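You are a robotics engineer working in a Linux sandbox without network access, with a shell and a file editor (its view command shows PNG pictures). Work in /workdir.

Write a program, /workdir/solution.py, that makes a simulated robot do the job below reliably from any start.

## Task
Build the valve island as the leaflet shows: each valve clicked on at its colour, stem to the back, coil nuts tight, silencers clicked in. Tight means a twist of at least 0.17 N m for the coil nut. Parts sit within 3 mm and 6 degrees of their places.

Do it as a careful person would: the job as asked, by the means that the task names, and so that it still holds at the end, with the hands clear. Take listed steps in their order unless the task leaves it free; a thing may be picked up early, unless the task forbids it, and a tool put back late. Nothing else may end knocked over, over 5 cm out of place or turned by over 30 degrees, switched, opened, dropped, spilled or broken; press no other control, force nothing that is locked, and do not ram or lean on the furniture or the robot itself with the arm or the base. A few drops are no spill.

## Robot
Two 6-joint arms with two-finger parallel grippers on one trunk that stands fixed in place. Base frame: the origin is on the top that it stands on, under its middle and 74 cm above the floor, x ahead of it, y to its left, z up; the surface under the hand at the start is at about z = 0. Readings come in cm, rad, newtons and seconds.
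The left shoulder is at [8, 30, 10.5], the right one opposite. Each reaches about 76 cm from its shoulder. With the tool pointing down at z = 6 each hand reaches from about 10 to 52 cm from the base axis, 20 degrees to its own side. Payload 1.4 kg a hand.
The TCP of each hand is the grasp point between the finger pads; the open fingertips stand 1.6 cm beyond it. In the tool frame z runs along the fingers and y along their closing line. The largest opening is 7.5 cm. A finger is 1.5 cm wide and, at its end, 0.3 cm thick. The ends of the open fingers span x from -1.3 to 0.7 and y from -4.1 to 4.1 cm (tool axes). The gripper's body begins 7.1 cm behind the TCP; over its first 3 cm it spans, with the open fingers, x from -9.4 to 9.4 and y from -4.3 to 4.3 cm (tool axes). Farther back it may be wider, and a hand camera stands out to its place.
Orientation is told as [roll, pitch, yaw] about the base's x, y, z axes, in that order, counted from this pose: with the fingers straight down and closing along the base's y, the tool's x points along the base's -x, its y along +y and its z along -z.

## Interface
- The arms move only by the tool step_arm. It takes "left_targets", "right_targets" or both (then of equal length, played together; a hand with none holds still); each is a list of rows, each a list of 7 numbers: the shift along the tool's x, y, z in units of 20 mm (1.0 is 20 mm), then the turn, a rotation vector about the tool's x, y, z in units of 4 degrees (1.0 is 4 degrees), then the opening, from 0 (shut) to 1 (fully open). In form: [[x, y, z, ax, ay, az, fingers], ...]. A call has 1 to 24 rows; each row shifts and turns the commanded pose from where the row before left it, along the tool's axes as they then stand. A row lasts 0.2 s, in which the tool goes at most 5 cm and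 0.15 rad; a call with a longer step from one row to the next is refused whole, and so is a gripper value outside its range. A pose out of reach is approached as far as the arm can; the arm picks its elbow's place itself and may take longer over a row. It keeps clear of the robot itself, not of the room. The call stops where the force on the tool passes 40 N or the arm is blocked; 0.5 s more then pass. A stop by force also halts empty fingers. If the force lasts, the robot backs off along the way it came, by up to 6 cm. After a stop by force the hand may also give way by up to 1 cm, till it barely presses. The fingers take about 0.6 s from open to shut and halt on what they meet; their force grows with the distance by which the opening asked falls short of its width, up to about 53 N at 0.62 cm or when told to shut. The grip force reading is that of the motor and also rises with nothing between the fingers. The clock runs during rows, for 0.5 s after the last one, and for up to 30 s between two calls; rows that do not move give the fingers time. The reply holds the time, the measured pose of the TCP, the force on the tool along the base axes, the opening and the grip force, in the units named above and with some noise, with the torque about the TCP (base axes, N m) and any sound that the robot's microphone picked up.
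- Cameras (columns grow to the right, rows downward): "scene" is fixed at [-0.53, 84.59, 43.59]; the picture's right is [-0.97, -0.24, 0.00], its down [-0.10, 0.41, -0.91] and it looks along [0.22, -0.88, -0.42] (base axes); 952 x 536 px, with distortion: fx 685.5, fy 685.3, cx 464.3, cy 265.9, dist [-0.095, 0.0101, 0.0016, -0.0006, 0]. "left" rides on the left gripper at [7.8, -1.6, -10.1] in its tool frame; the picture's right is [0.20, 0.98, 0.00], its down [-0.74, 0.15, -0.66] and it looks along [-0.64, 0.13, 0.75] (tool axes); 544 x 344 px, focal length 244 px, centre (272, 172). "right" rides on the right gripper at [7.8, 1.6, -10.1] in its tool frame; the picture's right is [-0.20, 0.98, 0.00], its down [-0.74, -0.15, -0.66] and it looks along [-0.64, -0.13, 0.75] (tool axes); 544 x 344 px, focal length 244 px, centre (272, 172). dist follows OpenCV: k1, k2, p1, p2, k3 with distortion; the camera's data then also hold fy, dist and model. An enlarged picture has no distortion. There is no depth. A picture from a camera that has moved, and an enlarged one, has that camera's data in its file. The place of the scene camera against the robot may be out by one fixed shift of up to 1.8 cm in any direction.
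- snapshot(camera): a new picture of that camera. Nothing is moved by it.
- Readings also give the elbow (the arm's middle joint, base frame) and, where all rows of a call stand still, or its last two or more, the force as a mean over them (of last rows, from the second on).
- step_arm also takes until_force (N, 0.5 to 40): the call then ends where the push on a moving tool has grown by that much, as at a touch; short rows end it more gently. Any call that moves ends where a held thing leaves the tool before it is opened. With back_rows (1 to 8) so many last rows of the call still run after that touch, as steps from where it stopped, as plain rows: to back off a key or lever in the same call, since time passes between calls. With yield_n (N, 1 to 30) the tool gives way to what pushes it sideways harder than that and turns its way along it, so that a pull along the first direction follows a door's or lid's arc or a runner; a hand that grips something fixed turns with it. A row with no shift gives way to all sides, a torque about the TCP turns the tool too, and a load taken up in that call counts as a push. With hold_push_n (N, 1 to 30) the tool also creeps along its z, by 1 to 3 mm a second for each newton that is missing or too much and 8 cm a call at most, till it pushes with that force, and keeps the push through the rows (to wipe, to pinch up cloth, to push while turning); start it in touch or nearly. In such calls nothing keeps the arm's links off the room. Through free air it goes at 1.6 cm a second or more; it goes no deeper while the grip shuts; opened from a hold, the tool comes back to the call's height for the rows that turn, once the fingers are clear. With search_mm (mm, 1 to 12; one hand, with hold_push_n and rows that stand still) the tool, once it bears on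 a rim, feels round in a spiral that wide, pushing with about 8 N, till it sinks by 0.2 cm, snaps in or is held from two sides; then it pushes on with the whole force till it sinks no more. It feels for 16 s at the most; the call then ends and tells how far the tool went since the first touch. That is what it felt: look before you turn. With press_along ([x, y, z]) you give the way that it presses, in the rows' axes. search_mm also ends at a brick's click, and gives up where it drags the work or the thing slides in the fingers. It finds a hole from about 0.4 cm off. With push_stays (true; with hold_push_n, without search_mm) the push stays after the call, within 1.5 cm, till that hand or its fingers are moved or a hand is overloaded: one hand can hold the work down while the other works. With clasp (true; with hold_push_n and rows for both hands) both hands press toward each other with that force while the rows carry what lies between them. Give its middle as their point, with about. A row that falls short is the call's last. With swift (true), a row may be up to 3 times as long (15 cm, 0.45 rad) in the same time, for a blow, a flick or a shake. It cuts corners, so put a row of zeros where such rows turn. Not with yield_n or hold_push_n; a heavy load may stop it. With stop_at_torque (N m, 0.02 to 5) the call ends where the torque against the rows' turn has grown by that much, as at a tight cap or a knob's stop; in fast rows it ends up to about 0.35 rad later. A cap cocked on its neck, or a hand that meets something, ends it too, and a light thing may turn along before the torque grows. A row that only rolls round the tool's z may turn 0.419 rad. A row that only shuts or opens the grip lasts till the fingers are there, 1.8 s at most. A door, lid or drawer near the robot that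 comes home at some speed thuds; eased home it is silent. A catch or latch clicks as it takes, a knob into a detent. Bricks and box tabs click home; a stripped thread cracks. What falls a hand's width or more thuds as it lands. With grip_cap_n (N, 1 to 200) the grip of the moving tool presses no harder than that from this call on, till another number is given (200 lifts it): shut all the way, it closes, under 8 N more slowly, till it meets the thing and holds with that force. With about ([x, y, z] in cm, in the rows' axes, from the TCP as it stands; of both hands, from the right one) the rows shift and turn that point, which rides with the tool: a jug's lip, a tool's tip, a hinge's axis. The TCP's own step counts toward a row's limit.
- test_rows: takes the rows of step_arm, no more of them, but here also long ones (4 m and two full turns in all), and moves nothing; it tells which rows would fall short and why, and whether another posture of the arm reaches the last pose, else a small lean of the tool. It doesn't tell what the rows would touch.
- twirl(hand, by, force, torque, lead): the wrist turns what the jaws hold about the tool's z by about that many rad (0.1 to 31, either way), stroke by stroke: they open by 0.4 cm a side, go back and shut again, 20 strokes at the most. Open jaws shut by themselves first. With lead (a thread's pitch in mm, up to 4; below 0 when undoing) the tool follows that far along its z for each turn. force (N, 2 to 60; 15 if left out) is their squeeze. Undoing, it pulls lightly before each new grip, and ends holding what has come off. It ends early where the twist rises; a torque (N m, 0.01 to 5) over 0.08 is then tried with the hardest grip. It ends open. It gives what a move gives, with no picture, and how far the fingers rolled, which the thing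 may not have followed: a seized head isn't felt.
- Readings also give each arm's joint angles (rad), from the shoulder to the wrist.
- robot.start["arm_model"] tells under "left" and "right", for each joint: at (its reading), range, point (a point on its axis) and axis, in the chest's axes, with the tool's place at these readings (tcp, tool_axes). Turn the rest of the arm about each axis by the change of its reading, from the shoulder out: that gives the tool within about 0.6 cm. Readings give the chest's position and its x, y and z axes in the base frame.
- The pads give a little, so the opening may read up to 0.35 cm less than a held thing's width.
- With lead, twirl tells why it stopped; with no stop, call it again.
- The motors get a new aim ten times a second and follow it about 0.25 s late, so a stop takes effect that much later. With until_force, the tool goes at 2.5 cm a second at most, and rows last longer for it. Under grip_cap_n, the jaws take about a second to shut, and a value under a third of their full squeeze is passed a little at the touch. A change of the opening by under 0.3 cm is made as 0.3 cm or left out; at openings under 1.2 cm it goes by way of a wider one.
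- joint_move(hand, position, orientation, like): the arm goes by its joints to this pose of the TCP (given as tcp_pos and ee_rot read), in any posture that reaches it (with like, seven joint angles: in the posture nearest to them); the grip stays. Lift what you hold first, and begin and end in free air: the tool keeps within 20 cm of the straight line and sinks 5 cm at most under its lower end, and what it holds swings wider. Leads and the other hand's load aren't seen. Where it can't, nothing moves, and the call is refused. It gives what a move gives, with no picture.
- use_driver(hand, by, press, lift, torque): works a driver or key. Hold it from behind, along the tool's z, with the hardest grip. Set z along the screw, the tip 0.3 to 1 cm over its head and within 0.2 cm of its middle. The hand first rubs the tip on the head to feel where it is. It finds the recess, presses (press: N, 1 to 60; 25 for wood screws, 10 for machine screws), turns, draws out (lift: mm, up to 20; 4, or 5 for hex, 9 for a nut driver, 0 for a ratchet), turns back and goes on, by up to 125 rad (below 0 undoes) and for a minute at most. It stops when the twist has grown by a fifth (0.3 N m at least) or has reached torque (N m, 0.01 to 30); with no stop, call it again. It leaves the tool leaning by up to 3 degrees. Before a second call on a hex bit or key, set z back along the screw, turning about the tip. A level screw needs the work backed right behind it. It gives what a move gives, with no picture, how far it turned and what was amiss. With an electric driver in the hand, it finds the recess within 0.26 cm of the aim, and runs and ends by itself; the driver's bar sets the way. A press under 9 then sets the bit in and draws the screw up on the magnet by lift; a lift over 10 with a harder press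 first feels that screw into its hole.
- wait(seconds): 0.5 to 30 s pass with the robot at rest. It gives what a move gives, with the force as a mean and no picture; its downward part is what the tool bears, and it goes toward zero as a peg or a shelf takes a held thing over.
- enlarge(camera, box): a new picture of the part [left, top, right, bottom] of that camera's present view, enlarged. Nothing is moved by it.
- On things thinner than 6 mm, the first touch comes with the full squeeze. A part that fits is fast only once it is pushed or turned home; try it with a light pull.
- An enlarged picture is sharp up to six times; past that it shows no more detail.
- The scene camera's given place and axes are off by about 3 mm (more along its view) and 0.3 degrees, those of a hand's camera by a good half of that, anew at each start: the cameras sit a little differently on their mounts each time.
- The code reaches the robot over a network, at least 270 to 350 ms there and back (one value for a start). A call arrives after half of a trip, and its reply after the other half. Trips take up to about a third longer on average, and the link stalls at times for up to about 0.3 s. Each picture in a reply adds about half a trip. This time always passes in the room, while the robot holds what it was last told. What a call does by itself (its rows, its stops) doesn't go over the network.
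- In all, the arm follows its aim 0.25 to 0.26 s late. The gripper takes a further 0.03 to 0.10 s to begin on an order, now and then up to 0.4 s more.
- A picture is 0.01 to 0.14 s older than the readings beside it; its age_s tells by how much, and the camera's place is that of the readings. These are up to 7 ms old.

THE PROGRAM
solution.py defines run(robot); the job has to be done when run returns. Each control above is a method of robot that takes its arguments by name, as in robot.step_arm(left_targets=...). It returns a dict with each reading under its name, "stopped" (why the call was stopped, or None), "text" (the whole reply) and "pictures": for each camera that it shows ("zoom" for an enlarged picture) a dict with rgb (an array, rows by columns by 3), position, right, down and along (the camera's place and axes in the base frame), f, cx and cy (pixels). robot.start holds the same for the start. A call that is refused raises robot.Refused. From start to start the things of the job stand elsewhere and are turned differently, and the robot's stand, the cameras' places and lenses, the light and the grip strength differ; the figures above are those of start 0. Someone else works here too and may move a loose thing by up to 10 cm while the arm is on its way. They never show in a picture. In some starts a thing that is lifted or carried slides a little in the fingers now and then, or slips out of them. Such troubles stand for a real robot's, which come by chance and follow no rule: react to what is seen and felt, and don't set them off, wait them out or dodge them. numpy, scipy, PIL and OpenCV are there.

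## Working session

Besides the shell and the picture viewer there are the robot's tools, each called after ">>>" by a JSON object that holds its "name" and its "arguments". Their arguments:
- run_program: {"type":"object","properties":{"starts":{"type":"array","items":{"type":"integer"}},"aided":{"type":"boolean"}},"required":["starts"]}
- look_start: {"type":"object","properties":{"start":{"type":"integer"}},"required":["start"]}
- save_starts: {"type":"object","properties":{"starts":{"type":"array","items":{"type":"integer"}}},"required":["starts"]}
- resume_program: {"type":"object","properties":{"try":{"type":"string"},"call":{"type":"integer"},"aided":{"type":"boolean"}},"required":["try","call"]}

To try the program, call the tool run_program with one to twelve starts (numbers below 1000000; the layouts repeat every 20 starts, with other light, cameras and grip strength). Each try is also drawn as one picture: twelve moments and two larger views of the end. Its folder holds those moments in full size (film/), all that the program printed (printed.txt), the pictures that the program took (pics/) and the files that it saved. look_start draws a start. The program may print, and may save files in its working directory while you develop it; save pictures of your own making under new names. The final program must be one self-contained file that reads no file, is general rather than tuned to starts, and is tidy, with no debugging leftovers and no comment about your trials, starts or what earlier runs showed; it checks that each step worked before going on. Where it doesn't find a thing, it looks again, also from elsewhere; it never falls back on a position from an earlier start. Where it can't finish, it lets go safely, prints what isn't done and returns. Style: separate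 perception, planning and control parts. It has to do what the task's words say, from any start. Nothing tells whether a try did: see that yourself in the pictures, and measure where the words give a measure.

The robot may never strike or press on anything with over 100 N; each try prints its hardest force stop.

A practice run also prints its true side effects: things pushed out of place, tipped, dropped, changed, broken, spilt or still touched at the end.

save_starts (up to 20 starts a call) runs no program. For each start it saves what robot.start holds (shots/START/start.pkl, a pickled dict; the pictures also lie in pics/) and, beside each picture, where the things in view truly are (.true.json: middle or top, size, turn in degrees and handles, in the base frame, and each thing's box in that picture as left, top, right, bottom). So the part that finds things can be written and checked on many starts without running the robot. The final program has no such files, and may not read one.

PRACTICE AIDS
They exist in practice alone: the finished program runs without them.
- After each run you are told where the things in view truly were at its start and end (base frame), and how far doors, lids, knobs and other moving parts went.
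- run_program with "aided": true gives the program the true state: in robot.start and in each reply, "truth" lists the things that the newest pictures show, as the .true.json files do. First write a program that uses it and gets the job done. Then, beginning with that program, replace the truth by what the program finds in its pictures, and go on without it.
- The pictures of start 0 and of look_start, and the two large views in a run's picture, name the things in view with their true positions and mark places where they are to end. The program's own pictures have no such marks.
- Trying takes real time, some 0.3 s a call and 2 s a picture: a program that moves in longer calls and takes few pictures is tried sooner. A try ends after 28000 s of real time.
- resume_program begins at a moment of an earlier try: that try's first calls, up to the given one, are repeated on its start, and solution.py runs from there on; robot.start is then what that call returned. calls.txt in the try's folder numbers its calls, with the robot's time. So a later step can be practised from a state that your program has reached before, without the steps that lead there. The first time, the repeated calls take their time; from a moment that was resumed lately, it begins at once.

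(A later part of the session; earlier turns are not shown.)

```bash
cd /workdir; cat src/c_vision.py
```

```text
# ======================================================================================
# Perception: pictures, colours, and fitting a model to a picture
# ======================================================================================

MAT_TINT = np.exp([-0.30, 0.0, -0.12])


def ramp(value, zero, one):
    return np.clip((value - zero) / (one - zero), 0, 1)


class Colours:
    """How well colours, scaled so that the mat has brightness 1, agree with each material."""

    VIVID, PALE = (0.1, 0.4), (0.08, 0.18)
    HUES = {"red": (1, 12, VIVID), "orange": (37, 5, VIVID), "brass": (50, 13, VIVID), "yellow": (47, 8, VIVID),
            "blue": (214, 16, VIVID), "mat": (153, 18, PALE)}

    def __init__(self, rgb):
        hsv = cv2.cvtColor(np.ascontiguousarray(rgb, np.float32), cv2.COLOR_RGB2HSV)
        self.hue, self.value = hsv[..., 0], hsv[..., 2]
        self.chroma = hsv[..., 1] * self.value / (self.value + 0.06)

    def _tinted(self, hue, width, chroma):
        return ramp(np.abs((self.hue - hue + 180) % 360 - 180), 2 * width, width) * ramp(self.chroma, *chroma)

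    def like(self, material):
        if material == "yellow":
            washed_out = self._tinted(57, 13, (0.1, 0.27)) * ramp(self.value, 1.15, 1.4)
            return np.maximum(self._tinted(*self.HUES[material]), washed_out)
        if material in self.HUES:
            return self._tinted(*self.HUES[material])
        if material == "polished brass":
            return np.maximum(self.like("brass"), self.like("glare"))
        if material == "sinter":
            return np.maximum(self.like("orange"), self.like("brass") * ramp(self.value, 1.1, 0.8))
        if material == "glare":
            return ramp(self.value, 1.3, 1.6) * ramp(self.chroma, 0.4, 0.3)
        if material == "hole":
            return ramp(self.value, 1.2, 0.7)
        if material in ("black", "finger"):
            return ramp(self.value, 1.1, 0.55) * ramp(self.chroma * self.value, 0.2, 0.09)
        if material == "sheen":
            return np.maximum(self.like("black"), ramp(self.value, 1.9, 1.4) * ramp(self.chroma, 0.22, 0.15))
        if material == "knurl":
            return np.maximum(ramp(np.abs(self.hue - 65), 50, 30), ramp(self.value, 0.5, 0.25))
        if material == "steel":
            return 1 - 0.6 * self.like("mat")
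        if material in ("deck", "white"):
            return ramp(self.value, 0.45, 0.8) * ramp(self.chroma, 0.22, 0.12)
        return np.ones_like(self.value)


class View:
    """A picture with its lens; the camera's pose is kept apart from it."""

    def __init__(self, picture, balance=None):
        self.f, self.centre = picture["f"], np.array([picture["cx"], picture["cy"]])
        rgb = picture["rgb"].astype(np.float32)
        overexposed = (rgb[..., 0] > 248) & (rgb[..., 2] < 0.7 * rgb[..., 1])
        rgb[overexposed, 0] = np.maximum(rgb[overexposed, 0], rgb[overexposed, 1] / 0.87)
        self.size = np.array(rgb.shape[1::-1])
        self.balance = self._mat_colour(rgb, balance)
        self.rgb = rgb / self.balance

    @staticmethod
    def _mat_colour(rgb, fallback):
        pixels = rgb[::4, ::4].reshape(-1, 3)
        log = np.log(pixels + 1)
        a, b = log[:, 0] - log[:, 1], log[:, 1] - log[:, 2]
        mat = pixels[(a < -0.18) & (a > -0.5) & (b > -0.03) & (b < 0.25) & (pixels[:, 1] > 40)]
        if len(mat) < 0.04 * len(pixels):
            return np.full(3, 115, np.float32) if fallback is None else fallback
        tint = np.median(mat / mat[:, 1:2], axis=0) / MAT_TINT
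        return (tint * np.percentile(mat[:, 1], 65)).astype(np.float32)

    def project(self, points):
        return self.centre + self.f * points[..., :2] / np.maximum(points[..., 2:], 1e-3)

    def rays(self, pixels):
        rays = np.c_[(np.atleast_2d(pixels) - self.centre) / self.f, np.ones(len(np.atleast_2d(pixels)))]
        return rays / np.linalg.norm(rays, axis=1, keepdims=True)

    def inside(self, pixels, margin=0):
        return ((pixels > margin) & (pixels < self.size - margin)).all(-1)

    def sample(self, pixels, image=None):
        grid = (pixels - 0.5).astype(np.float32)
        return cv2.remap(self.rgb if image is None else image, grid[..., 0], grid[..., 1],
                         cv2.INTER_LINEAR, borderMode=cv2.BORDER_REPLICATE)


class Edges:
    """A model's edges in one view, and how well the picture supports them at each sideways offset."""

    SIDE = 2

    def __init__(self, view, camera, shape, pose, scene, search, count):
        self.view, self.camera = view, camera
        self._choose(shape, pose, [(shape, pose)] + list(scene), count)
        if len(self.points):
            self._measure(int(np.clip(search, 3, 40)))

    def _choose(self, shape, pose, bodies, count):
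        view, local = self.view, inverse(self.camera) @ pose
        eye = inverse(local)[:3, 3]
        spacing = 5 * np.linalg.norm(eye - shape.middle) / view.f
        parts = [(*s.outline(eye, spacing), s.weight) for s in shape.visible if s.weight]
        points, tangents = np.vstack([p[0] for p in parts]), np.vstack([p[1] for p in parts])
        weights = np.concatenate([np.full(len(p[0]), p[2]) for p in parts])
        seen = moved(local, points)
        pixels = view.project(seen)
        along = view.project(seen + 0.01 * tangents @ local[:3, :3].T) - pixels
        normals = along[:, ::-1] * (1, -1) / (np.linalg.norm(along, axis=1, keepdims=True) + 1e-9)
        aslant = np.linalg.norm(np.cross(tangents @ local[:3, :3].T, seen), axis=1) / np.linalg.norm(seen, axis=1)
        keep = np.flatnonzero(view.inside(pixels, 4) & (seen[:, 2] > 2))
        if len(keep) > 3 * count:
            keep = keep[np.linspace(0, len(keep) - 1, 3 * count).astype(int)]
        points, weights, seen, pixels, normals = (a[keep] for a in (points, weights, seen, pixels, normals))
        distance, slack = np.linalg.norm(seen, axis=1), 0.7 / np.maximum(aslant[keep], 0.4)
        gap = np.maximum(1.5, 0.06 * view.f / distance)[:, None] * normals
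        probes = np.vstack([pixels + k * gap for k in (-1, 1, -2.5, 2.5)])
        depth, what = cast(bodies, self.camera[:3, 3], view.rays(probes) @ self.camera[:3, :3].T)
        depth, what = depth.reshape(4, -1) - distance, what.reshape(4, -1, 3)
        own = what[..., 0] == 0
        hidden = np.where(own, depth < -slack, depth < -0.25)
        touching = own[:2] & (np.abs(depth[:2]) < slack)
        good = touching.any(0) & ~hidden[:2].any(0) & ~(hidden[2:] & ~own[2:]).any(0) & (what[0] != what[1]).any(1)
        good = np.flatnonzero(good)
        sides = np.c_[materials(bodies, what[0, good]), materials(bodies, what[1, good])]
        faint = np.isin(sides, ("mirror", "mat")).all(1)
        keep, sides = good[~faint], sides[~faint]
        self.points, self.pixels, self.normals, self.sides = points[keep], pixels[keep], normals[keep], sides
        self.weights = weights[keep] * np.where(sides[:, 0] == sides[:, 1], 0.5, 1.0)

    def _measure(self, search):
        self.search, k = search, self.SIDE
        offsets = np.arange(-search - k, search + k + 1)
        line = self.pixels[:, None] + offsets[:, None] * self.normals[:, None]
        along = self.normals[:, None, ::-1] * (1, -1)
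        rgb = np.mean([self.view.sample(line + t * along) for t in (-1.5, 0, 1.5)], axis=0)
        step = rgb[:, k + 1:1 - k] - rgb[:, k - 1:-1 - k]
        grey = step.mean(2, keepdims=True)
        change = np.sqrt(grey[..., 0] ** 2 + 2 * ((step - grey) ** 2).sum(2))
        contrast = change / (rgb[:, k:-k].mean(2) + 0.4)
        colours = Colours(rgb)
        first, second = np.ones((2, *rgb.shape[:2]), np.float32)
        for material in np.unique(self.sides):
            like = colours.like(material)
            for side, store in enumerate((first, second)):
                rows = self.sides[:, side] == material
                store[rows] = like[rows]
        right_way = (0.1 + 0.9 * first[:, :-2 * k]) * (0.1 + 0.9 * second[:, 2 * k:])
        wrong_way = (0.1 + 0.9 * first[:, 2 * k:]) * (0.1 + 0.9 * second[:, :-2 * k])
        agreement = np.sqrt(right_way) * np.minimum(1, right_way / wrong_way)
        before, here, after = change[:, :-2], change[:, 1:-1], change[:, 2:]
        peak = np.pad((here >= before) & (here > after), ((0, 0), (1, 1)))
        fraction = np.pad(0.5 * (after - before) / (2 * here - before - after + 1e-9), ((0, 0), (1, 1)))
        self.offsets = np.arange(-search, search + 1) + np.where(peak, fraction, 0)
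        self.scores = peak * agreement * contrast ** 2 / (contrast ** 2 + 0.07 ** 2) * self.view.inside(line[:, k:-k], 2)

    def linearised(self, pose):
        """Each edge point's sideways offset at a pose, and its change with a small step of the pose."""
        local = inverse(self.camera) @ pose
        seen = moved(local, self.points)
        slope = np.c_[self.normals, -(self.normals * seen[:, :2]).sum(1) / seen[:, 2]] * self.view.f / seen[:, 2:]
        slope = slope @ local[:3, :3]
        return ((self.view.project(seen) - self.pixels) * self.normals).sum(1), np.c_[slope, np.cross(self.points, slope)]

    def support(self, offsets, blur):
        """Summed support of rows of offsets."""
        smooth = cv2.GaussianBlur(self.scores.astype(np.float32), (2 * int(3 * blur) + 1, 1), blur,
                                  borderType=cv2.BORDER_CONSTANT)
        smooth = np.pad(np.minimum(smooth * blur * 2.5, 1), ((0, 0), (1, 1))) * self.weights[:, None]
        index = np.clip(np.rint(offsets).astype(np.int32) + self.search + 1, 0, 2 * self.search + 2)
        return smooth[np.arange(len(smooth)), index].sum(-1)

    def nearest(self, offsets, blur):
        """The best picture edge near each offset: the way to it and its worth."""
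        miss = self.offsets - offsets[:, None]
        worth = self.scores * np.exp(-0.5 * (miss / blur) ** 2)
        rows, best = np.arange(len(worth)), worth.argmax(1)
        return miss[rows, best], worth[rows, best]


class Fit:
    """A fitted pose, the covariance of a small step from it, and the share of its edges that were found."""

    def __init__(self, pose, covariance, quality=0.0, count=0, edges=None):
        self.pose, self.covariance, self.quality, self.count, self.edges = pose, covariance, quality, count, edges
        self.share = 0.0


def best_step(edges, pose, covariance, random):
    """Searches the likely steps from a pose for the one that the picture supports best."""
    offsets, slope = edges.linearised(pose)
    information = np.linalg.inv(covariance)
    reach = np.sqrt(np.mean(np.sum(slope @ covariance * slope, axis=1)))
    steps = random.multivariate_normal(np.zeros(6), covariance, 1200, method="cholesky")
    steps[0] = 0
    blur = max(1.0, reach / 3)
    while True:
        worth = edges.support(offsets + steps @ slope.T, blur) - 0.004 * edges.weights.sum() * np.sum(
            steps @ information * steps, axis=1)
        elite = steps[np.argsort(-worth)[:12]]
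        if blur <= 1.0:
            return elite[0]
        local = np.linalg.inv(information + slope.T @ slope / (len(slope) * 0.4 * blur ** 2))
        steps = np.repeat(elite, 40, axis=0) + random.multivariate_normal(np.zeros(6), local, 480, method="cholesky")
        steps[::40] = elite
        blur = max(1.0, blur / 1.5)


def fit_model(view, camera, shape, expected, covariance, scene, start=None, count=300):
    """Fits a shape's pose to a view, given where it is expected and the other bodies in the scene."""
    random = np.random.default_rng(0)
    information = np.linalg.inv(covariance)
    pose, open_range = expected if start is None else start, covariance
    result = Fit(expected, covariance)
    for attempt in range(3):
        local = inverse(camera) @ pose
        pixel = np.linalg.norm(moved(local, shape.middle)) / view.f
        reach = math.sqrt(open_range.diagonal()[:3].max() + open_range.diagonal()[3:].max() * shape.reach ** 2) / pixel
        edges = Edges(view, camera, shape, pose, scene, 2.2 * reach + 3, count)
        if len(edges.points) < 12:
            return result
        before = pose
        if attempt < 2:
            pose = pose @ from_step(best_step(edges, pose, open_range, random))
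        for blur in (2.0, 1.5, 1.2, 1.0, 1.0):
            offsets, slope = edges.linearised(pose)
            miss, worth = edges.nearest(offsets, blur)
            weight = worth * edges.weights / (0.6 ** 2 + (0.015 / pixel) ** 2) / max(1, len(miss) / 40)
            normal = information + slope.T @ (slope * weight[:, None])
            pull = slope.T @ (weight * miss) + information @ to_step(inverse(pose) @ expected)
            pose = pose @ from_step(np.linalg.solve(normal, pull))
        offsets, slope = edges.linearised(pose)
        worth = edges.nearest(offsets, max(1.2, 0.04 / pixel))[1]
        result = Fit(pose, np.linalg.inv(normal), worth @ edges.weights / edges.weights.sum(), len(worth), edges)
        change = np.abs(offsets - edges.linearised(before)[0]).mean()
        if change < 1.0:
            break
        open_range = np.linalg.inv(information + slope.T @ slope / (len(slope) * (0.3 * change + 1) ** 2))
    return result
```

```bash
cd /workdir; cat src/d_detect.py
```

```text
# ======================================================================================
# Perception: finding things in one picture
# ======================================================================================

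FIELD_LOW, FIELD_HIGH = np.array([-6.0, -62.0]), np.array([66.0, 70.0])
UNTELLING = ("none", "any", "mirror")


class Shot:
    """A picture from a hand's camera, with the arm's posture and opening when it was taken."""

    def __init__(self, picture, hand, width, calibration, balance=None):
        self.hand, self.width, self.calibration = hand, width, calibration
        self.view = View(picture, balance)
        self.q = calibration.chains[hand].backward(read_camera(picture) @ inverse(calibration.mounts[hand]))
        self.colours = Colours(cv2.GaussianBlur(self.view.rgb, (0, 0), max(0.6, self.view.f / 400)))
        self.sighted = None

    @property
    def camera(self):
        """The camera's true pose: by the manifold where that was sighted, else by the calibration."""
        if self.sighted is None:
            return self.calibration.camera(self.hand, self.q)
        return self.calibration.manifold() @ inverse(self.sighted)

    @property
    def tool(self):
        return self.camera @ inverse(self.calibration.mount(self.hand))

    def hand_bodies(self):
        return hand_bodies(self.tool, self.width)

    def pixels(self, points):
        return self.view.project(moved(inverse(self.camera), points))

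    def rays(self, pixels):
        return self.view.rays(pixels) @ self.camera[:3, :3].T

    def on_level(self, pixels, height):
        rays, eye = self.rays(pixels), self.camera[:3, 3]
        return eye + rays * (height - eye[2]) / np.minimum(rays[:, 2:], -1e-3)

    def sees(self, points, bodies=()):
        """Which points lie in the picture, hidden neither by the hand nor by other bodies."""
        offsets = np.atleast_2d(points) - self.camera[:3, 3]
        distance = np.linalg.norm(offsets, axis=1)
        depth = cast(self.hand_bodies() + list(bodies), self.camera[:3, 3], offsets / distance[:, None])[0]
        return self.view.inside(self.pixels(np.atleast_2d(points)), 2) & (depth > distance - 0.2)

    def covered(self, bodies, margin=1, but=()):
        """A mask of the pixels that bodies cover, but for their faces of some materials."""
        columns, rows = np.meshgrid(*(np.arange(2, n, 4) for n in self.view.size))
        what = cast(bodies, self.camera[:3, 3], self.rays(np.c_[columns.ravel(), rows.ravel()]))[1]
        mask = ~np.isin(materials(bodies, what), ("none", *but)).reshape(rows.shape)
        mask = cv2.dilate(mask.astype(np.uint8), np.ones((2 * margin + 1,) * 2))
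        return cv2.resize(mask, tuple(self.view.size.tolist()), interpolation=cv2.INTER_NEAREST) > 0


def round_kernel(size):
    return cv2.getStructuringElement(cv2.MORPH_ELLIPSE, (size, size))


def patches(shot, colour, hidden, height=1.5, narrowest=1.5, largest=45):
    """The middles of the patches of a colour, as places at a height above the table."""
    grid = np.stack(np.meshgrid(*(np.arange(a, b, 0.2) for a, b in zip(FIELD_LOW, FIELD_HIGH)), indexing="ij"), -1)
    pixels = shot.pixels(np.dstack([grid, np.full(grid.shape[:2], height)]))
    like = shot.view.sample(pixels, (shot.colours.like(colour) * ~hidden).astype(np.float32))
    mask = ((like > 0.4) & shot.view.inside(pixels)).astype(np.uint8)
    if narrowest:
        mask = cv2.morphologyEx(mask, cv2.MORPH_CLOSE, round_kernel(7))
        mask = cv2.morphologyEx(mask, cv2.MORPH_OPEN, round_kernel(int(narrowest / 0.2)))
    _, _, stats, middles = cv2.connectedComponentsWithStats(mask)
    return [np.r_[FIELD_LOW + 0.2 * middle[::-1], height]
            for area, middle in zip(stats[1:, cv2.CC_STAT_AREA] * 0.04, middles[1:]) if 0.4 < area < largest]


def manifold_guesses(shot):
    """Poses and colour orders of the manifold, from pairs of coloured tabs that have the mat before them."""
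    hidden, mat = shot.covered(shot.hand_bodies(), 0), shot.colours.like("mat").astype(np.float32)
    tabs = {c: [p for p in patches(shot, c, hidden, DECK - 0.2, 0, 9)
                if shot.view.sample(shot.pixels(p - np.outer((1.5, 2, 3), X))[None], mat).max() > 0.5] for c in COLOURS}
    for order in itertools.permutations(COLOURS):
        for i, j in itertools.combinations(range(3), 2):
            for first, second in itertools.product(tabs[order[i]], tabs[order[j]]):
                row = first - second
                if abs(np.linalg.norm(row) / (STATIONS[i] - STATIONS[j]) - 1) < 0.17 and row[1] > 2 * abs(row[0]):
                    R = about(2, math.atan2(-row[0], row[1]))
                    yield frame((first + second) * (0.5, 0.5, 0) + R @ (3.4, -(STATIONS[i] + STATIONS[j]) / 2, 0), R), order


class Window:
    """A coarse grid of pixels round a place, on which the colours of a shape at rest are tried."""

    STEP, SLIDE = 0.25, 8

    def __init__(self, shot, place, reach, others):
        self.shot, self.eye = shot, shot.camera[:3, 3]
        local = moved(inverse(shot.camera), place)
        self.spacing = self.STEP * shot.view.f / local[2]
        half = int(reach * np.linalg.norm(local) / local[2] / self.STEP) + 1 + self.SLIDE
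        steps = np.arange(-half, half + 1) * self.spacing
        self.middle = shot.pixels(place)
        self.grid = self.middle + np.stack(np.meshgrid(steps, steps), -1)
        rays = shot.rays(self.grid.reshape(-1, 2))
        open_view = cast(others, self.eye, rays)[0] > np.linalg.norm(local) - 0.5
        self.open = open_view.reshape(self.grid.shape[:2]) & shot.view.inside(self.grid)
        self.colours = Colours(shot.view.sample(self.grid, cv2.blur(shot.view.rgb, (max(1, int(self.spacing)),) * 2)))
        self.inner = rays.reshape(*self.grid.shape[:2], 3)[self.SLIDE:-self.SLIDE, self.SLIDE:-self.SLIDE]
        self.gains = {}

    def best_place(self, shape, pose, pivot):
        """Slides a pose to where its colours fit best. Returns the area that they gain, and the pose."""
        what = cast([(shape, pose)], self.eye, self.inner.reshape(-1, 3))[1]
        faces = materials([(shape, pose)], what).reshape(self.inner.shape[:2])
        score = np.zeros((2 * self.SLIDE + 1,) * 2, np.float32)
        for material in set(np.unique(faces)) - set(UNTELLING):
            if material not in self.gains:
                gain = self.colours.like(material) - (0.7 if material in ("steel", "knurl") else 0.45)
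                self.gains[material] = (gain * self.open).astype(np.float32)
            score += cv2.matchTemplate(self.gains[material], (faces == material).astype(np.float32), cv2.TM_CCORR)
        row, column = np.unravel_index(score.argmax(), score.shape)
        point = moved(pose, pivot)
        pixel = self.shot.pixels(point) + (np.array([column, row]) - self.SLIDE) * self.spacing
        return score.max() * self.STEP ** 2, shifted(pose, self.shot.on_level(pixel, point[2])[0] - point)


def resting_guesses(shot, kind, place, ways, others, count=4):
    """Of the ways of resting (number, level) near a place, the few poses whose colours agree best with the picture."""
    reach = np.linalg.norm(kind.shape.corners - kind.body, axis=1).max()
    window, tried = Window(shot, place, reach, others), []
    for number, level in ways:
        rest, period = kind.rests[number]
        spot = shot.on_level(window.middle, level + moved(rest, kind.body)[2])[0]
        for yaw in np.arange(0, max(period - 0.01, 0.01), 18 * DEG):
            pose = frame((spot[0], spot[1], level), about(2, yaw)) @ rest
            tried.append((*window.best_place(kind.shape, pose, kind.body), (number, level), yaw, period + 1e-6))
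    tried.sort(key=lambda t: -t[0])
    chosen = []
    for gain, pose, way, yaw, period in tried:
        apart = [abs((yaw - y + period / 2) % period - period / 2) for _, w, y in chosen if w == way]
        if gain > max(0.5, (0.8 if apart else 0.6) * tried[0][0]) and min(apart, default=HALF) > 25 * DEG:
            chosen.append((pose, way, yaw))
    return [(pose, way[0]) for pose, way, _ in chosen[:count]]


def resting_doubt(pose, shift, yaw, height=0.05, tilt=0.4 * DEG):
    """Covariance of a small step of a thing that may slide and turn on what carries it."""
    turn = adjoint(frame(R=pose[:3, :3].T))
    return turn @ spread((shift, shift, height), (tilt, tilt, yaw)) @ turn.T


def colour_agreement(shot, shape, pose, others):
    """The share of a shape's picture that has the right colours, and the share of it that is in sight."""
    corners = shot.pixels(moved(pose, shape.corners))
    grid = np.stack(np.meshgrid(*np.linspace(corners.min(0), corners.max(0), 28).T), -1)
    rays, eye = shot.rays(grid.reshape(-1, 2)), shot.camera[:3, 3]
    depth, what = cast([(shape, pose)], eye, rays)
    faces = materials([(shape, pose)], what)
    telling = ~np.isin(faces, UNTELLING)
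    in_sight = telling & (depth < cast(others, eye, rays)[0] + 0.05) & shot.view.inside(grid).ravel()
    colours = Colours(shot.view.sample(grid))
    agreeing = sum(colours.like(m).ravel()[in_sight & (faces == m)].sum() for m in np.unique(faces[in_sight]))
    return agreeing / (in_sight.sum() + 1e-9), in_sight.sum() / (telling.sum() + 1e-9)


def fit_part(shot, shape, pose, covariance, others):
    """Fits a part by its edges. The fit's quality also counts its colours, and its share tells how much was in sight."""
    fit = fit_model(shot.view, shot.camera, shape, pose, covariance, others, count=150)
    agreement, fit.share = colour_agreement(shot, shape, fit.pose, others)
    fit.quality = math.sqrt(fit.quality) * agreement
    return fit


def fit_leaning(shot, kind, pose, others):
    """Fits a part that may have come to rest aslant, against something else."""
    pivot = moved(pose, kind.body)
    starts = [frame(pivot, rotation(22 * DEG * axis)) @ frame(-pivot) @ pose for axis in (0 * X, X, -X, Y, -Y)]
    return max((fit_part(shot, kind.shape, start, resting_doubt(start, 0.4, 7 * DEG, 0.35, 9 * DEG), others)
                for start in starts), key=lambda fit: fit.quality)


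def label_evidence(shot, pose, others):
    """For each side of a coil, counted from its -x face: above zero where the light label shows, below where not."""
    across, up = np.meshgrid(np.linspace(-0.9, 0.9, 13), (-1.05, -0.9, -0.25, 0, 0.25, 0.9, 1.05))
    face = np.stack([np.full(up.shape, -1.41), across, up + COIL_HEIGHT / 2], -1)
    evidence = np.zeros(4)
    for side, spin in enumerate(spins(4)):
        points = moved(pose @ spin, face)
        pixels = shot.pixels(points)
        facing = -(pose @ spin)[:3, 0] @ unit(shot.camera[:3, 3] - points[3, 6])
        if facing > 0.15 and shot.sees(points.reshape(-1, 3), others).mean() > 0.9:
            grey = shot.view.sample(pixels).mean(2)
            ratio = (np.percentile(grey[2:5], 70) + 0.03) / (np.median(grey[[0, 1, 5, 6]]) + 0.03)
            sharpness = ramp(np.linalg.norm(pixels[0, 6] - pixels[-1, 6]), 4, 16) * ramp(facing, 0.15, 0.35)
            evidence[side] = sharpness * np.clip((ratio - 1.4) / 0.3, -1, 2)
    return evidence


def lens_of(picture):
    return {"size": np.array(picture["rgb"].shape[1::-1]), "centre": (picture["cx"], picture["cy"]), "f": picture["f"]}


def zoom_box(lens, points):
    """The part of a picture, of the picture's own shape, that holds points given in the camera's frame."""
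    size = lens["size"]
    pixels = np.clip(lens["centre"] + lens["f"] * points[:, :2] / np.maximum(points[:, 2:], 1), 0, size)
    extent = np.rint(size * np.clip((np.ptp(pixels, axis=0) / size).max(), 0.25, 1))
    corner = np.rint(np.clip((pixels.min(0) + pixels.max(0) - extent) / 2, 0, size - extent))
    return np.r_[corner, corner + extent].astype(int).tolist()
```

```bash
cd /workdir; cat src/e_scene.py
```

```text
# ======================================================================================
# Perception: the scene as it is known from all pictures
# ======================================================================================

GOOD_PART, FAIR_PART, GOOD_MANIFOLD = 0.55, 0.4, 0.55
WORK_ZONE = 37
LOOKS = {"brass": ["brass", "glare"]}


class Part:
    """A part. While it is held, grip is its pose in the tool's frame and width is the fingers' opening.

    Once it is mounted, seat is its y on the manifold; it is home when it has clicked, and firm when that is checked.
    """

    def __init__(self, kind, pose, quality):
        self.kind, self.pose, self.quality = kind, pose, quality
        self.grip, self.width, self.mishaps = None, None, 0
        self.seat, self.home, self.firm = None, False, False
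        self.turns, self.proud, self.label = 0.0, 0.0, np.zeros(4)

    @property
    def mounted(self):
        return self.seat is not None

    @property
    def middle(self):
        return moved(self.pose, self.kind.body)

    @property
    def label_known(self):
        second, first = np.sort(self.label)[-2:]
        return first - second > 1.2

    def weigh_label(self, shot, others):
        """Adds a picture's evidence on a coil's label, and turns the pose so that the label is on its -x face."""
        self.label += label_evidence(shot, self.pose, others)
        side = int(self.label.argmax())
        self.pose, self.label = self.pose @ spins(4)[side], np.roll(self.label, -side)


class Clutter:
    """What else stands on the table: wherever no picture has shown the bare mat, or a known thing, behind a place."""

    CELL = 0.5
    LEVELS = np.array([0.3, 1.0, 2.0, 3.5, 5.0, 7.0, 9.0, 11.0, 13.0])

    def __init__(self):
        axes = [np.arange(low, high, self.CELL) for low, high in zip(FIELD_LOW, FIELD_HIGH)]
        self.upright = np.stack(np.meshgrid(*axes, self.LEVELS, indexing="ij"), -1).astype(np.float32)
        self.leaning = self.upright + np.outer(self.LEVELS / LEAFLET_SLOPE, X).astype(np.float32)
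        self.unseen = np.ones((2, *self.upright.shape[:3]), bool)
        self._field = None

    def carve(self, shot, known, held=()):
        mat = cv2.morphologyEx((shot.colours.like("mat") > 0.5).astype(np.uint8), cv2.MORPH_OPEN, round_kernel(5))
        tape = (shot.colours.like("yellow") > 0.3) & cv2.dilate(mat, round_kernel(21))
        floor = cv2.morphologyEx(mat | tape | shot.covered(known), cv2.MORPH_CLOSE, round_kernel(5))
        floor = (floor > 0) & ~shot.covered(shot.hand_bodies() + list(held))
        for points, unseen in zip((self.upright, self.leaning), self.unseen):
            pixels = shot.pixels(points[unseen])
            free = shot.view.inside(pixels)
            free[free] = floor[tuple(pixels[free, ::-1].astype(int).T)]
            unseen[unseen] = ~free
        self._field = None

    def heights(self):
        """Columns where something may stand, and slopes where a leaflet may lean."""
        columns = np.r_[0, self.LEVELS[1:], self.LEVELS[-1] + 1][np.cumprod(self.unseen[0], axis=2).sum(2)]
        columns = ndimage.grey_opening(columns, size=(2, 2))
        leaning = ndimage.binary_opening(self.unseen[1].all(2), np.ones((3, 16)))
        leaning[:int((24 - FIELD_LOW[0]) / self.CELL)] = False
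        columns[ndimage.binary_dilation(leaning, np.ones((11, 3)))] = 0
        behind = np.cumsum(np.cumsum(leaning, axis=0) > 0, axis=0) * self.CELL
        return np.where(behind > 0, np.minimum(behind * LEAFLET_SLOPE, 27), columns)

    def distance(self, points):
        if self._field is None:
            heights = self.heights()[..., None]
            empty = (np.arange(64) * self.CELL > heights) | (heights == 0)
            self._field = (ndimage.distance_transform_edt(empty) * self.CELL - 0.25).astype(np.float32)
        index = (points - np.r_[FIELD_LOW, 0]) / self.CELL
        return ndimage.map_coordinates(self._field, index.T, order=1, mode="nearest")


class Scene:
    def __init__(self, calibration):
        self.calibration = calibration
        self.colours, self.manifold_shape, self.rack = None, None, None
        self.parts, self.clutter, self.last_seen = [], Clutter(), {}

    @property
    def manifold(self):
        return self.calibration.manifold()

    def fixtures(self):
        return [(self.manifold_shape, self.manifold)] + ([] if self.rack is None else [(RACK, self.rack)])

    def bodies(self, without=None):
        """The known things, but for the table and for what is held."""
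        return self.fixtures() + [(p.kind.shape, p.pose) for p in self.parts if p is not without and p.grip is None]

    def surroundings(self, shot, without=None):
        """Everything that shows in a shot, but for one part."""
        held = [(p.kind.shape, shot.tool @ p.grip) for p in self.parts if p.grip is not None and p is not without]
        return shot.hand_bodies() + self.bodies(without) + held + [(TABLE, np.eye(4))]

    def loose(self, kind):
        return [p for p in self.parts if p.kind is kind and not p.mounted]

    def missing(self, kind):
        return NEEDED[kind] - sum(p.kind is kind for p in self.parts)

    def forget(self, part, place, fallen):
        """Notes that a part is lost near a place."""
        self.parts.remove(part)
        self.last_seen[part.kind] = (place, fallen)

    def fit_held(self, shot, part):
        """A held part's pose in the tool's frame: near where it was, unless it fits clearly better farther off."""
        lever, others, best = adjoint(inverse(part.grip)), self.surroundings(shot, part), None
        for shift, swing, turn in ((0.15, 1.5, 0.8), (0.4, 7, 1.5), (0.9, 16, 3)):
            if swing < 10 or best.quality < 0.72:
                doubt = lever @ spread((shift, 0.12, shift), np.array([turn, swing, turn]) * DEG) @ lever.T
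                fit = fit_part(shot, part.kind.shape, shot.tool @ part.grip, doubt, others)
                best = fit if best is None or fit.quality > best.quality + 0.04 else best
        log("  grip", "q %.2f share %.2f" % (best.quality, best.share), to_step(inverse(shot.tool) @ best.pose @ inverse(part.grip)) * (1, 1, 1, 57, 57, 57))  #dev
        show(shot, best, part.kind.name)  #dev
        return inverse(shot.tool) @ best.pose if best.quality > FAIR_PART else part.grip

    def fit_slid(self, shot, part):
        """The pose in the tool's frame of a part that has slid down in the fingers and hangs by some other piece."""
        others = self.surroundings(shot, part)
        fit = max((fit_leaning(shot, part.kind, shifted(shot.tool @ part.grip, -drop * Z), others) for drop in range(4)),
                  key=lambda fit: fit.quality)
        show(shot, fit, part.kind.name)  #dev
        log("  slid", "q %.2f" % fit.quality, truth_of(part, fit.pose))  #dev
        return inverse(shot.tool) @ (fit.pose if fit.quality > FAIR_PART else shifted(shot.tool @ part.grip, -1.5 * Z))

    def fit_seated(self, shot, part):
        """Fits a part that has been let go at a seat: on its guides, unless it fits clearly better off them."""
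        def fitted(turn, doubt):
            return fit_part(shot, part.kind.shape, seat @ frame(0.2 * Z, about(2, turn * DEG)), doubt, others)

        seat, others = self.manifold @ part.kind.seated(part.seat), self.surroundings(shot, part)
        on_guides = spread((0.04, 0.04, 0.35), (DEG, DEG, 3 * DEG))
        guided, loose = fitted(0, on_guides), fitted(0, spread((0.4, 0.4, 0.5), 7 * DEG))
        if part.kind is COIL and guided.quality < 0.65:
            spun = max((fitted(turn, on_guides) for turn in range(-40, 41, 10) if turn), key=lambda fit: fit.quality)
            guided = spun if spun.quality > guided.quality + 0.1 else guided
        fit = loose if loose.quality > guided.quality + 0.06 else guided
        show(shot, fit, part.kind.name)  #dev
        log("  off seat", part.kind.name, "q %.2f %.2f share %.2f" % (guided.quality, loose.quality, fit.share), to_step(inverse(seat) @ fit.pose) * (1, 1, 1, 57, 57, 57), truth_of(part, fit.pose))  #dev
        fit.quality *= fit.share > 0.3
        return fit

    def off_seat(self, shot, part, fit):
        """Takes in a fit of a part at a seat. Returns the part's small step from the seat."""
        part.pose = fit.pose
        if part.kind is COIL:
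            part.weigh_label(shot, self.surroundings(shot, part))
        return to_step(inverse(self.manifold @ part.kind.seated(part.seat)) @ part.pose) * (1, 1, 1, 1, 1, not part.kind.round)

    def find_manifold(self, shots):
        """Looks for the manifold by its tabs and takes in the best sight of it."""
        lever = adjoint(frame((-3.4, 0, DECK)))
        doubt, sights = lever @ spread((0.3, 0.3, 0.8), (4 * DEG, 4 * DEG, 2 * DEG)) @ lever.T, []
        for shot in shots:
            others = shot.hand_bodies() + [(TABLE, np.eye(4))]
            for pose, order in manifold_guesses(shot):
                if self.colours in (None, order):
                    fit = fit_model(shot.view, shot.camera, manifold_shape(order), pose, doubt, others)
                    if fit.quality > GOOD_MANIFOLD and fit.count > 100:
                        sights.append((fit.quality * math.sqrt(fit.count), fit, shot, order))
        if not sights:
            return False
        _, fit, shot, order = max(sights, key=lambda sight: sight[0])
        if self.colours is None:
            self.colours, self.manifold_shape = order, manifold_shape(order)
            self.calibration.state[:3] = *fit.pose[:2, 3], math.atan2(fit.pose[1, 0], fit.pose[0, 0])
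        self._learn(shot, fit)
        return True

    def sight_manifold(self, shot):
        """Fits the manifold where it is expected, and learns from that where the camera is."""
        doubt = 6 * self.calibration.doubt(shot.hand, shot.q)
        island, members = self.manifold_shape, [self.manifold_shape]
        for part in self.parts:
            if part.firm and part.kind in VALVES.values():
                island = island.joined(part.kind.shape, part.kind.seated(part.seat))
                members.append(part.kind.shape)
        others = [body for body in self.surroundings(shot) if body[0] not in members]
        fit = fit_model(shot.view, shot.camera, island, self.manifold, doubt, others)
        show(shot, fit)  #dev
        if fit.quality > GOOD_MANIFOLD and fit.count > 80:
            self._learn(shot, fit)
        return shot.sighted is not None

    def _learn(self, shot, fit):
        seen = inverse(shot.camera) @ fit.pose
        self.calibration.learn(shot.hand, shot.q, seen, fit.covariance)
        shot.sighted = self.calibration.blend(shot.hand, shot.q, seen, fit.covariance)
        for part in self.parts:
            if part.firm:
                part.pose = self.manifold @ part.kind.seated(part.seat)

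    def _ways(self, kind, place, fallen):
        """The ways in which a part that is seen at a place may rest, each with the height of what carries it."""
        at_rack = kind is GASKET if self.rack is None else self._off_rack(place) < 2.5
        levels = {0.0}
        if fallen:
            firm = [(p.kind.shape, p.pose) for p in self.parts if p.mounted] + self.fixtures()
            depths = [cast(firm, place * (1, 1, 0) + offset + 20 * Z, -Z[None])[0][0] for offset in (0, X, -X, Y, -Y)]
            levels |= {round(20 - depth, 1) for depth in depths if np.isfinite(depth)}
        ways = {(n, level) for n in range(len(kind.rests) if fallen else kind.usual) for level in levels}
        if kind is SILENCER or (kind is GASKET and at_rack):
            ways.discard((0, 0.0))
        if at_rack and kind.stored:
            ways.add((0, kind.stored))
        return sorted(ways)

    def _judge(self, kind, pose, shots):
        """Fits a guess in the first shot and checks it in the two others that show it best."""
        def fitted(shot, start, shift, yaw):
            return fit_part(shot, kind.shape, start, resting_doubt(start, shift, yaw), self.surroundings(shot))

        fits = [fitted(shots[0], pose, 0.25, 7 * DEG)]
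        pose, middle = fits[0].pose, moved(fits[0].pose, kind.body)
        if fits[0].quality < 0.7 * GOOD_PART or fits[0].share < 0.5:
            return 0.0, pose
        corners = moved(pose, kind.shape.solids[0].corners)
        showing = [s for s in shots[1:] if s.sees(corners).mean() > 0.8]
        showing.sort(key=lambda s: np.linalg.norm(s.camera[:3, 3] - middle))
        fits += [fit for fit in (fitted(s, pose, 0.2, 4 * DEG) for s in showing[:2]) if fit.share > 0.6]
        places = np.array([moved(fit.pose, kind.body) for fit in fits])
        qualities = np.array([fit.quality for fit in fits])
        mean = np.average(places, axis=0, weights=qualities ** 2 + 1e-9)
        scatter = np.linalg.norm(places - mean, axis=1).mean()
        return (qualities.mean() + qualities.max()) / 2 - 0.3 * max(0, scatter - 0.12), shifted(pose, mean - middle)

    def identify(self, kinds, place, shots, fallen):
        """The part that best explains a patch of colour in the first shot, or None."""
        others, found = self.surroundings(shots[0])[:-1], []
        for kind in kinds:
            for pose, way in resting_guesses(shots[0], kind, place, self._ways(kind, place, fallen), others):
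                quality, pose = self._judge(kind, pose, shots)
                found.append(Part(kind, pose, quality - (way >= kind.usual) * (0.22 if kind is NUT else 0.04)))
        best = max(found, key=lambda part: part.quality, default=None)
        return best if best and best.quality > GOOD_PART else None

    def search(self, shots, wanted=tuple(NEEDED), near=None, fallen=False):
        """Looks in shots for the wanted parts that are missing: in the work zone, or round a place."""
        hidden = [shot.covered(self.surroundings(shot), but=("mat", "white", "deck", "mirror")) for shot in shots]
        for colour in dict.fromkeys(kind.colour for kind in wanted if self.missing(kind) > 0):
            kinds = [kind for kind in NEEDED if kind.colour == colour]
            seeds = [(shot, place) for shot, mask in zip(shots, hidden) for look in LOOKS.get(colour, [colour])
                     for place in patches(shot, look, mask) if self._may_lie_at(place, near)]
            seeds.sort(key=lambda seed: np.linalg.norm(seed[0].camera[:3, 3] - seed[1]))
            found, refused = [], []
            for shot, place in seeds:
                ray = unit(place - shot.camera[:3, 3])[None]
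                if (np.isfinite(cast([(p.kind.shape, p.pose) for p in found], shot.camera[:3, 3], ray)[0][0])
                        or sum(np.linalg.norm(place - other) < 2 for other in refused) >= 4):
                    continue
                part = self.identify(kinds, place, [shot] + [s for s in shots if s is not shot], fallen)
                if part and self._has_room(part):
                    found.append(part)
                else:
                    refused.append(place)
            for part in sorted(found, key=lambda p: -p.quality):
                if self.missing(part.kind) > 0 and self._has_room(part):
                    part.mishaps = int(fallen)
                    self.parts.append(part)
                    for shot in shots if part.kind is COIL else ():
                        part.weigh_label(shot, self.surroundings(shot, part))

    def _has_room(self, part):
        """Whether the core of a part that was found lies outside all known things."""
        body = part.kind.body
        core = moved(part.pose, body + np.vstack([share * (part.kind.shape.solids[0].corners - body) for share in (0, 0.5)]))
        return all(shape.distance(moved(inverse(pose), core)).min() > -0.05 for shape, pose in self.bodies())

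    def _may_lie_at(self, place, near):
        x, y, _ = moved(inverse(self.manifold), place)
        if near is not None:
            return np.linalg.norm(place - near) < 16
        return abs(y) < WORK_ZONE and x < 29 and np.linalg.norm(place[:2]) > 5

    def _find_rack(self, shots):
        """Fits the rack under the gaskets that it holds, and drops those that it turns out not to hold."""
        sights, raised = [], [p for p in self.loose(GASKET) if p.pose[2, 3] > 1]
        for gasket, post in itertools.product(raised, POSTS):
            pose = frame(gasket.pose[:3, 3] * (1, 1, 0), self.manifold[:3, :3]) @ frame(-Y * post)
            for shot in sorted(shots, key=lambda s: -s.sees(moved(pose, RACK.skin[::10])).mean())[:2]:
                fit = fit_model(shot.view, shot.camera, RACK, pose, resting_doubt(pose, 0.3, 2 * DEG), self.surroundings(shot))
                sights.append((fit.quality * math.sqrt(fit.count), fit.quality, fit.pose))
        _, quality, pose = max(sights, key=lambda sight: sight[0], default=(0, 0, None))
        if quality > 0.45:
            self.rack = pose
            self.parts = [p for p in self.parts if p not in raised or self._off_rack(p.middle) < 0.7]

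    def _off_rack(self, place):
        return RACK.distance(moved(inverse(self.rack), place[None]))[0]

    def take_stock(self, shots):
        """Finds the rack and the parts in shots of the whole table, and notes what else stands on it."""
        self.search(shots, [GASKET])
        self._find_rack(shots)
        for _ in range(2):
            self.search(shots)
        self.carve(shots)

    def carve(self, shots):
        for shot in shots:
            held = [(p.kind.shape, shot.tool @ p.grip) for p in self.parts if p.grip is not None]
            self.clutter.carve(shot, self.bodies(), held)
```

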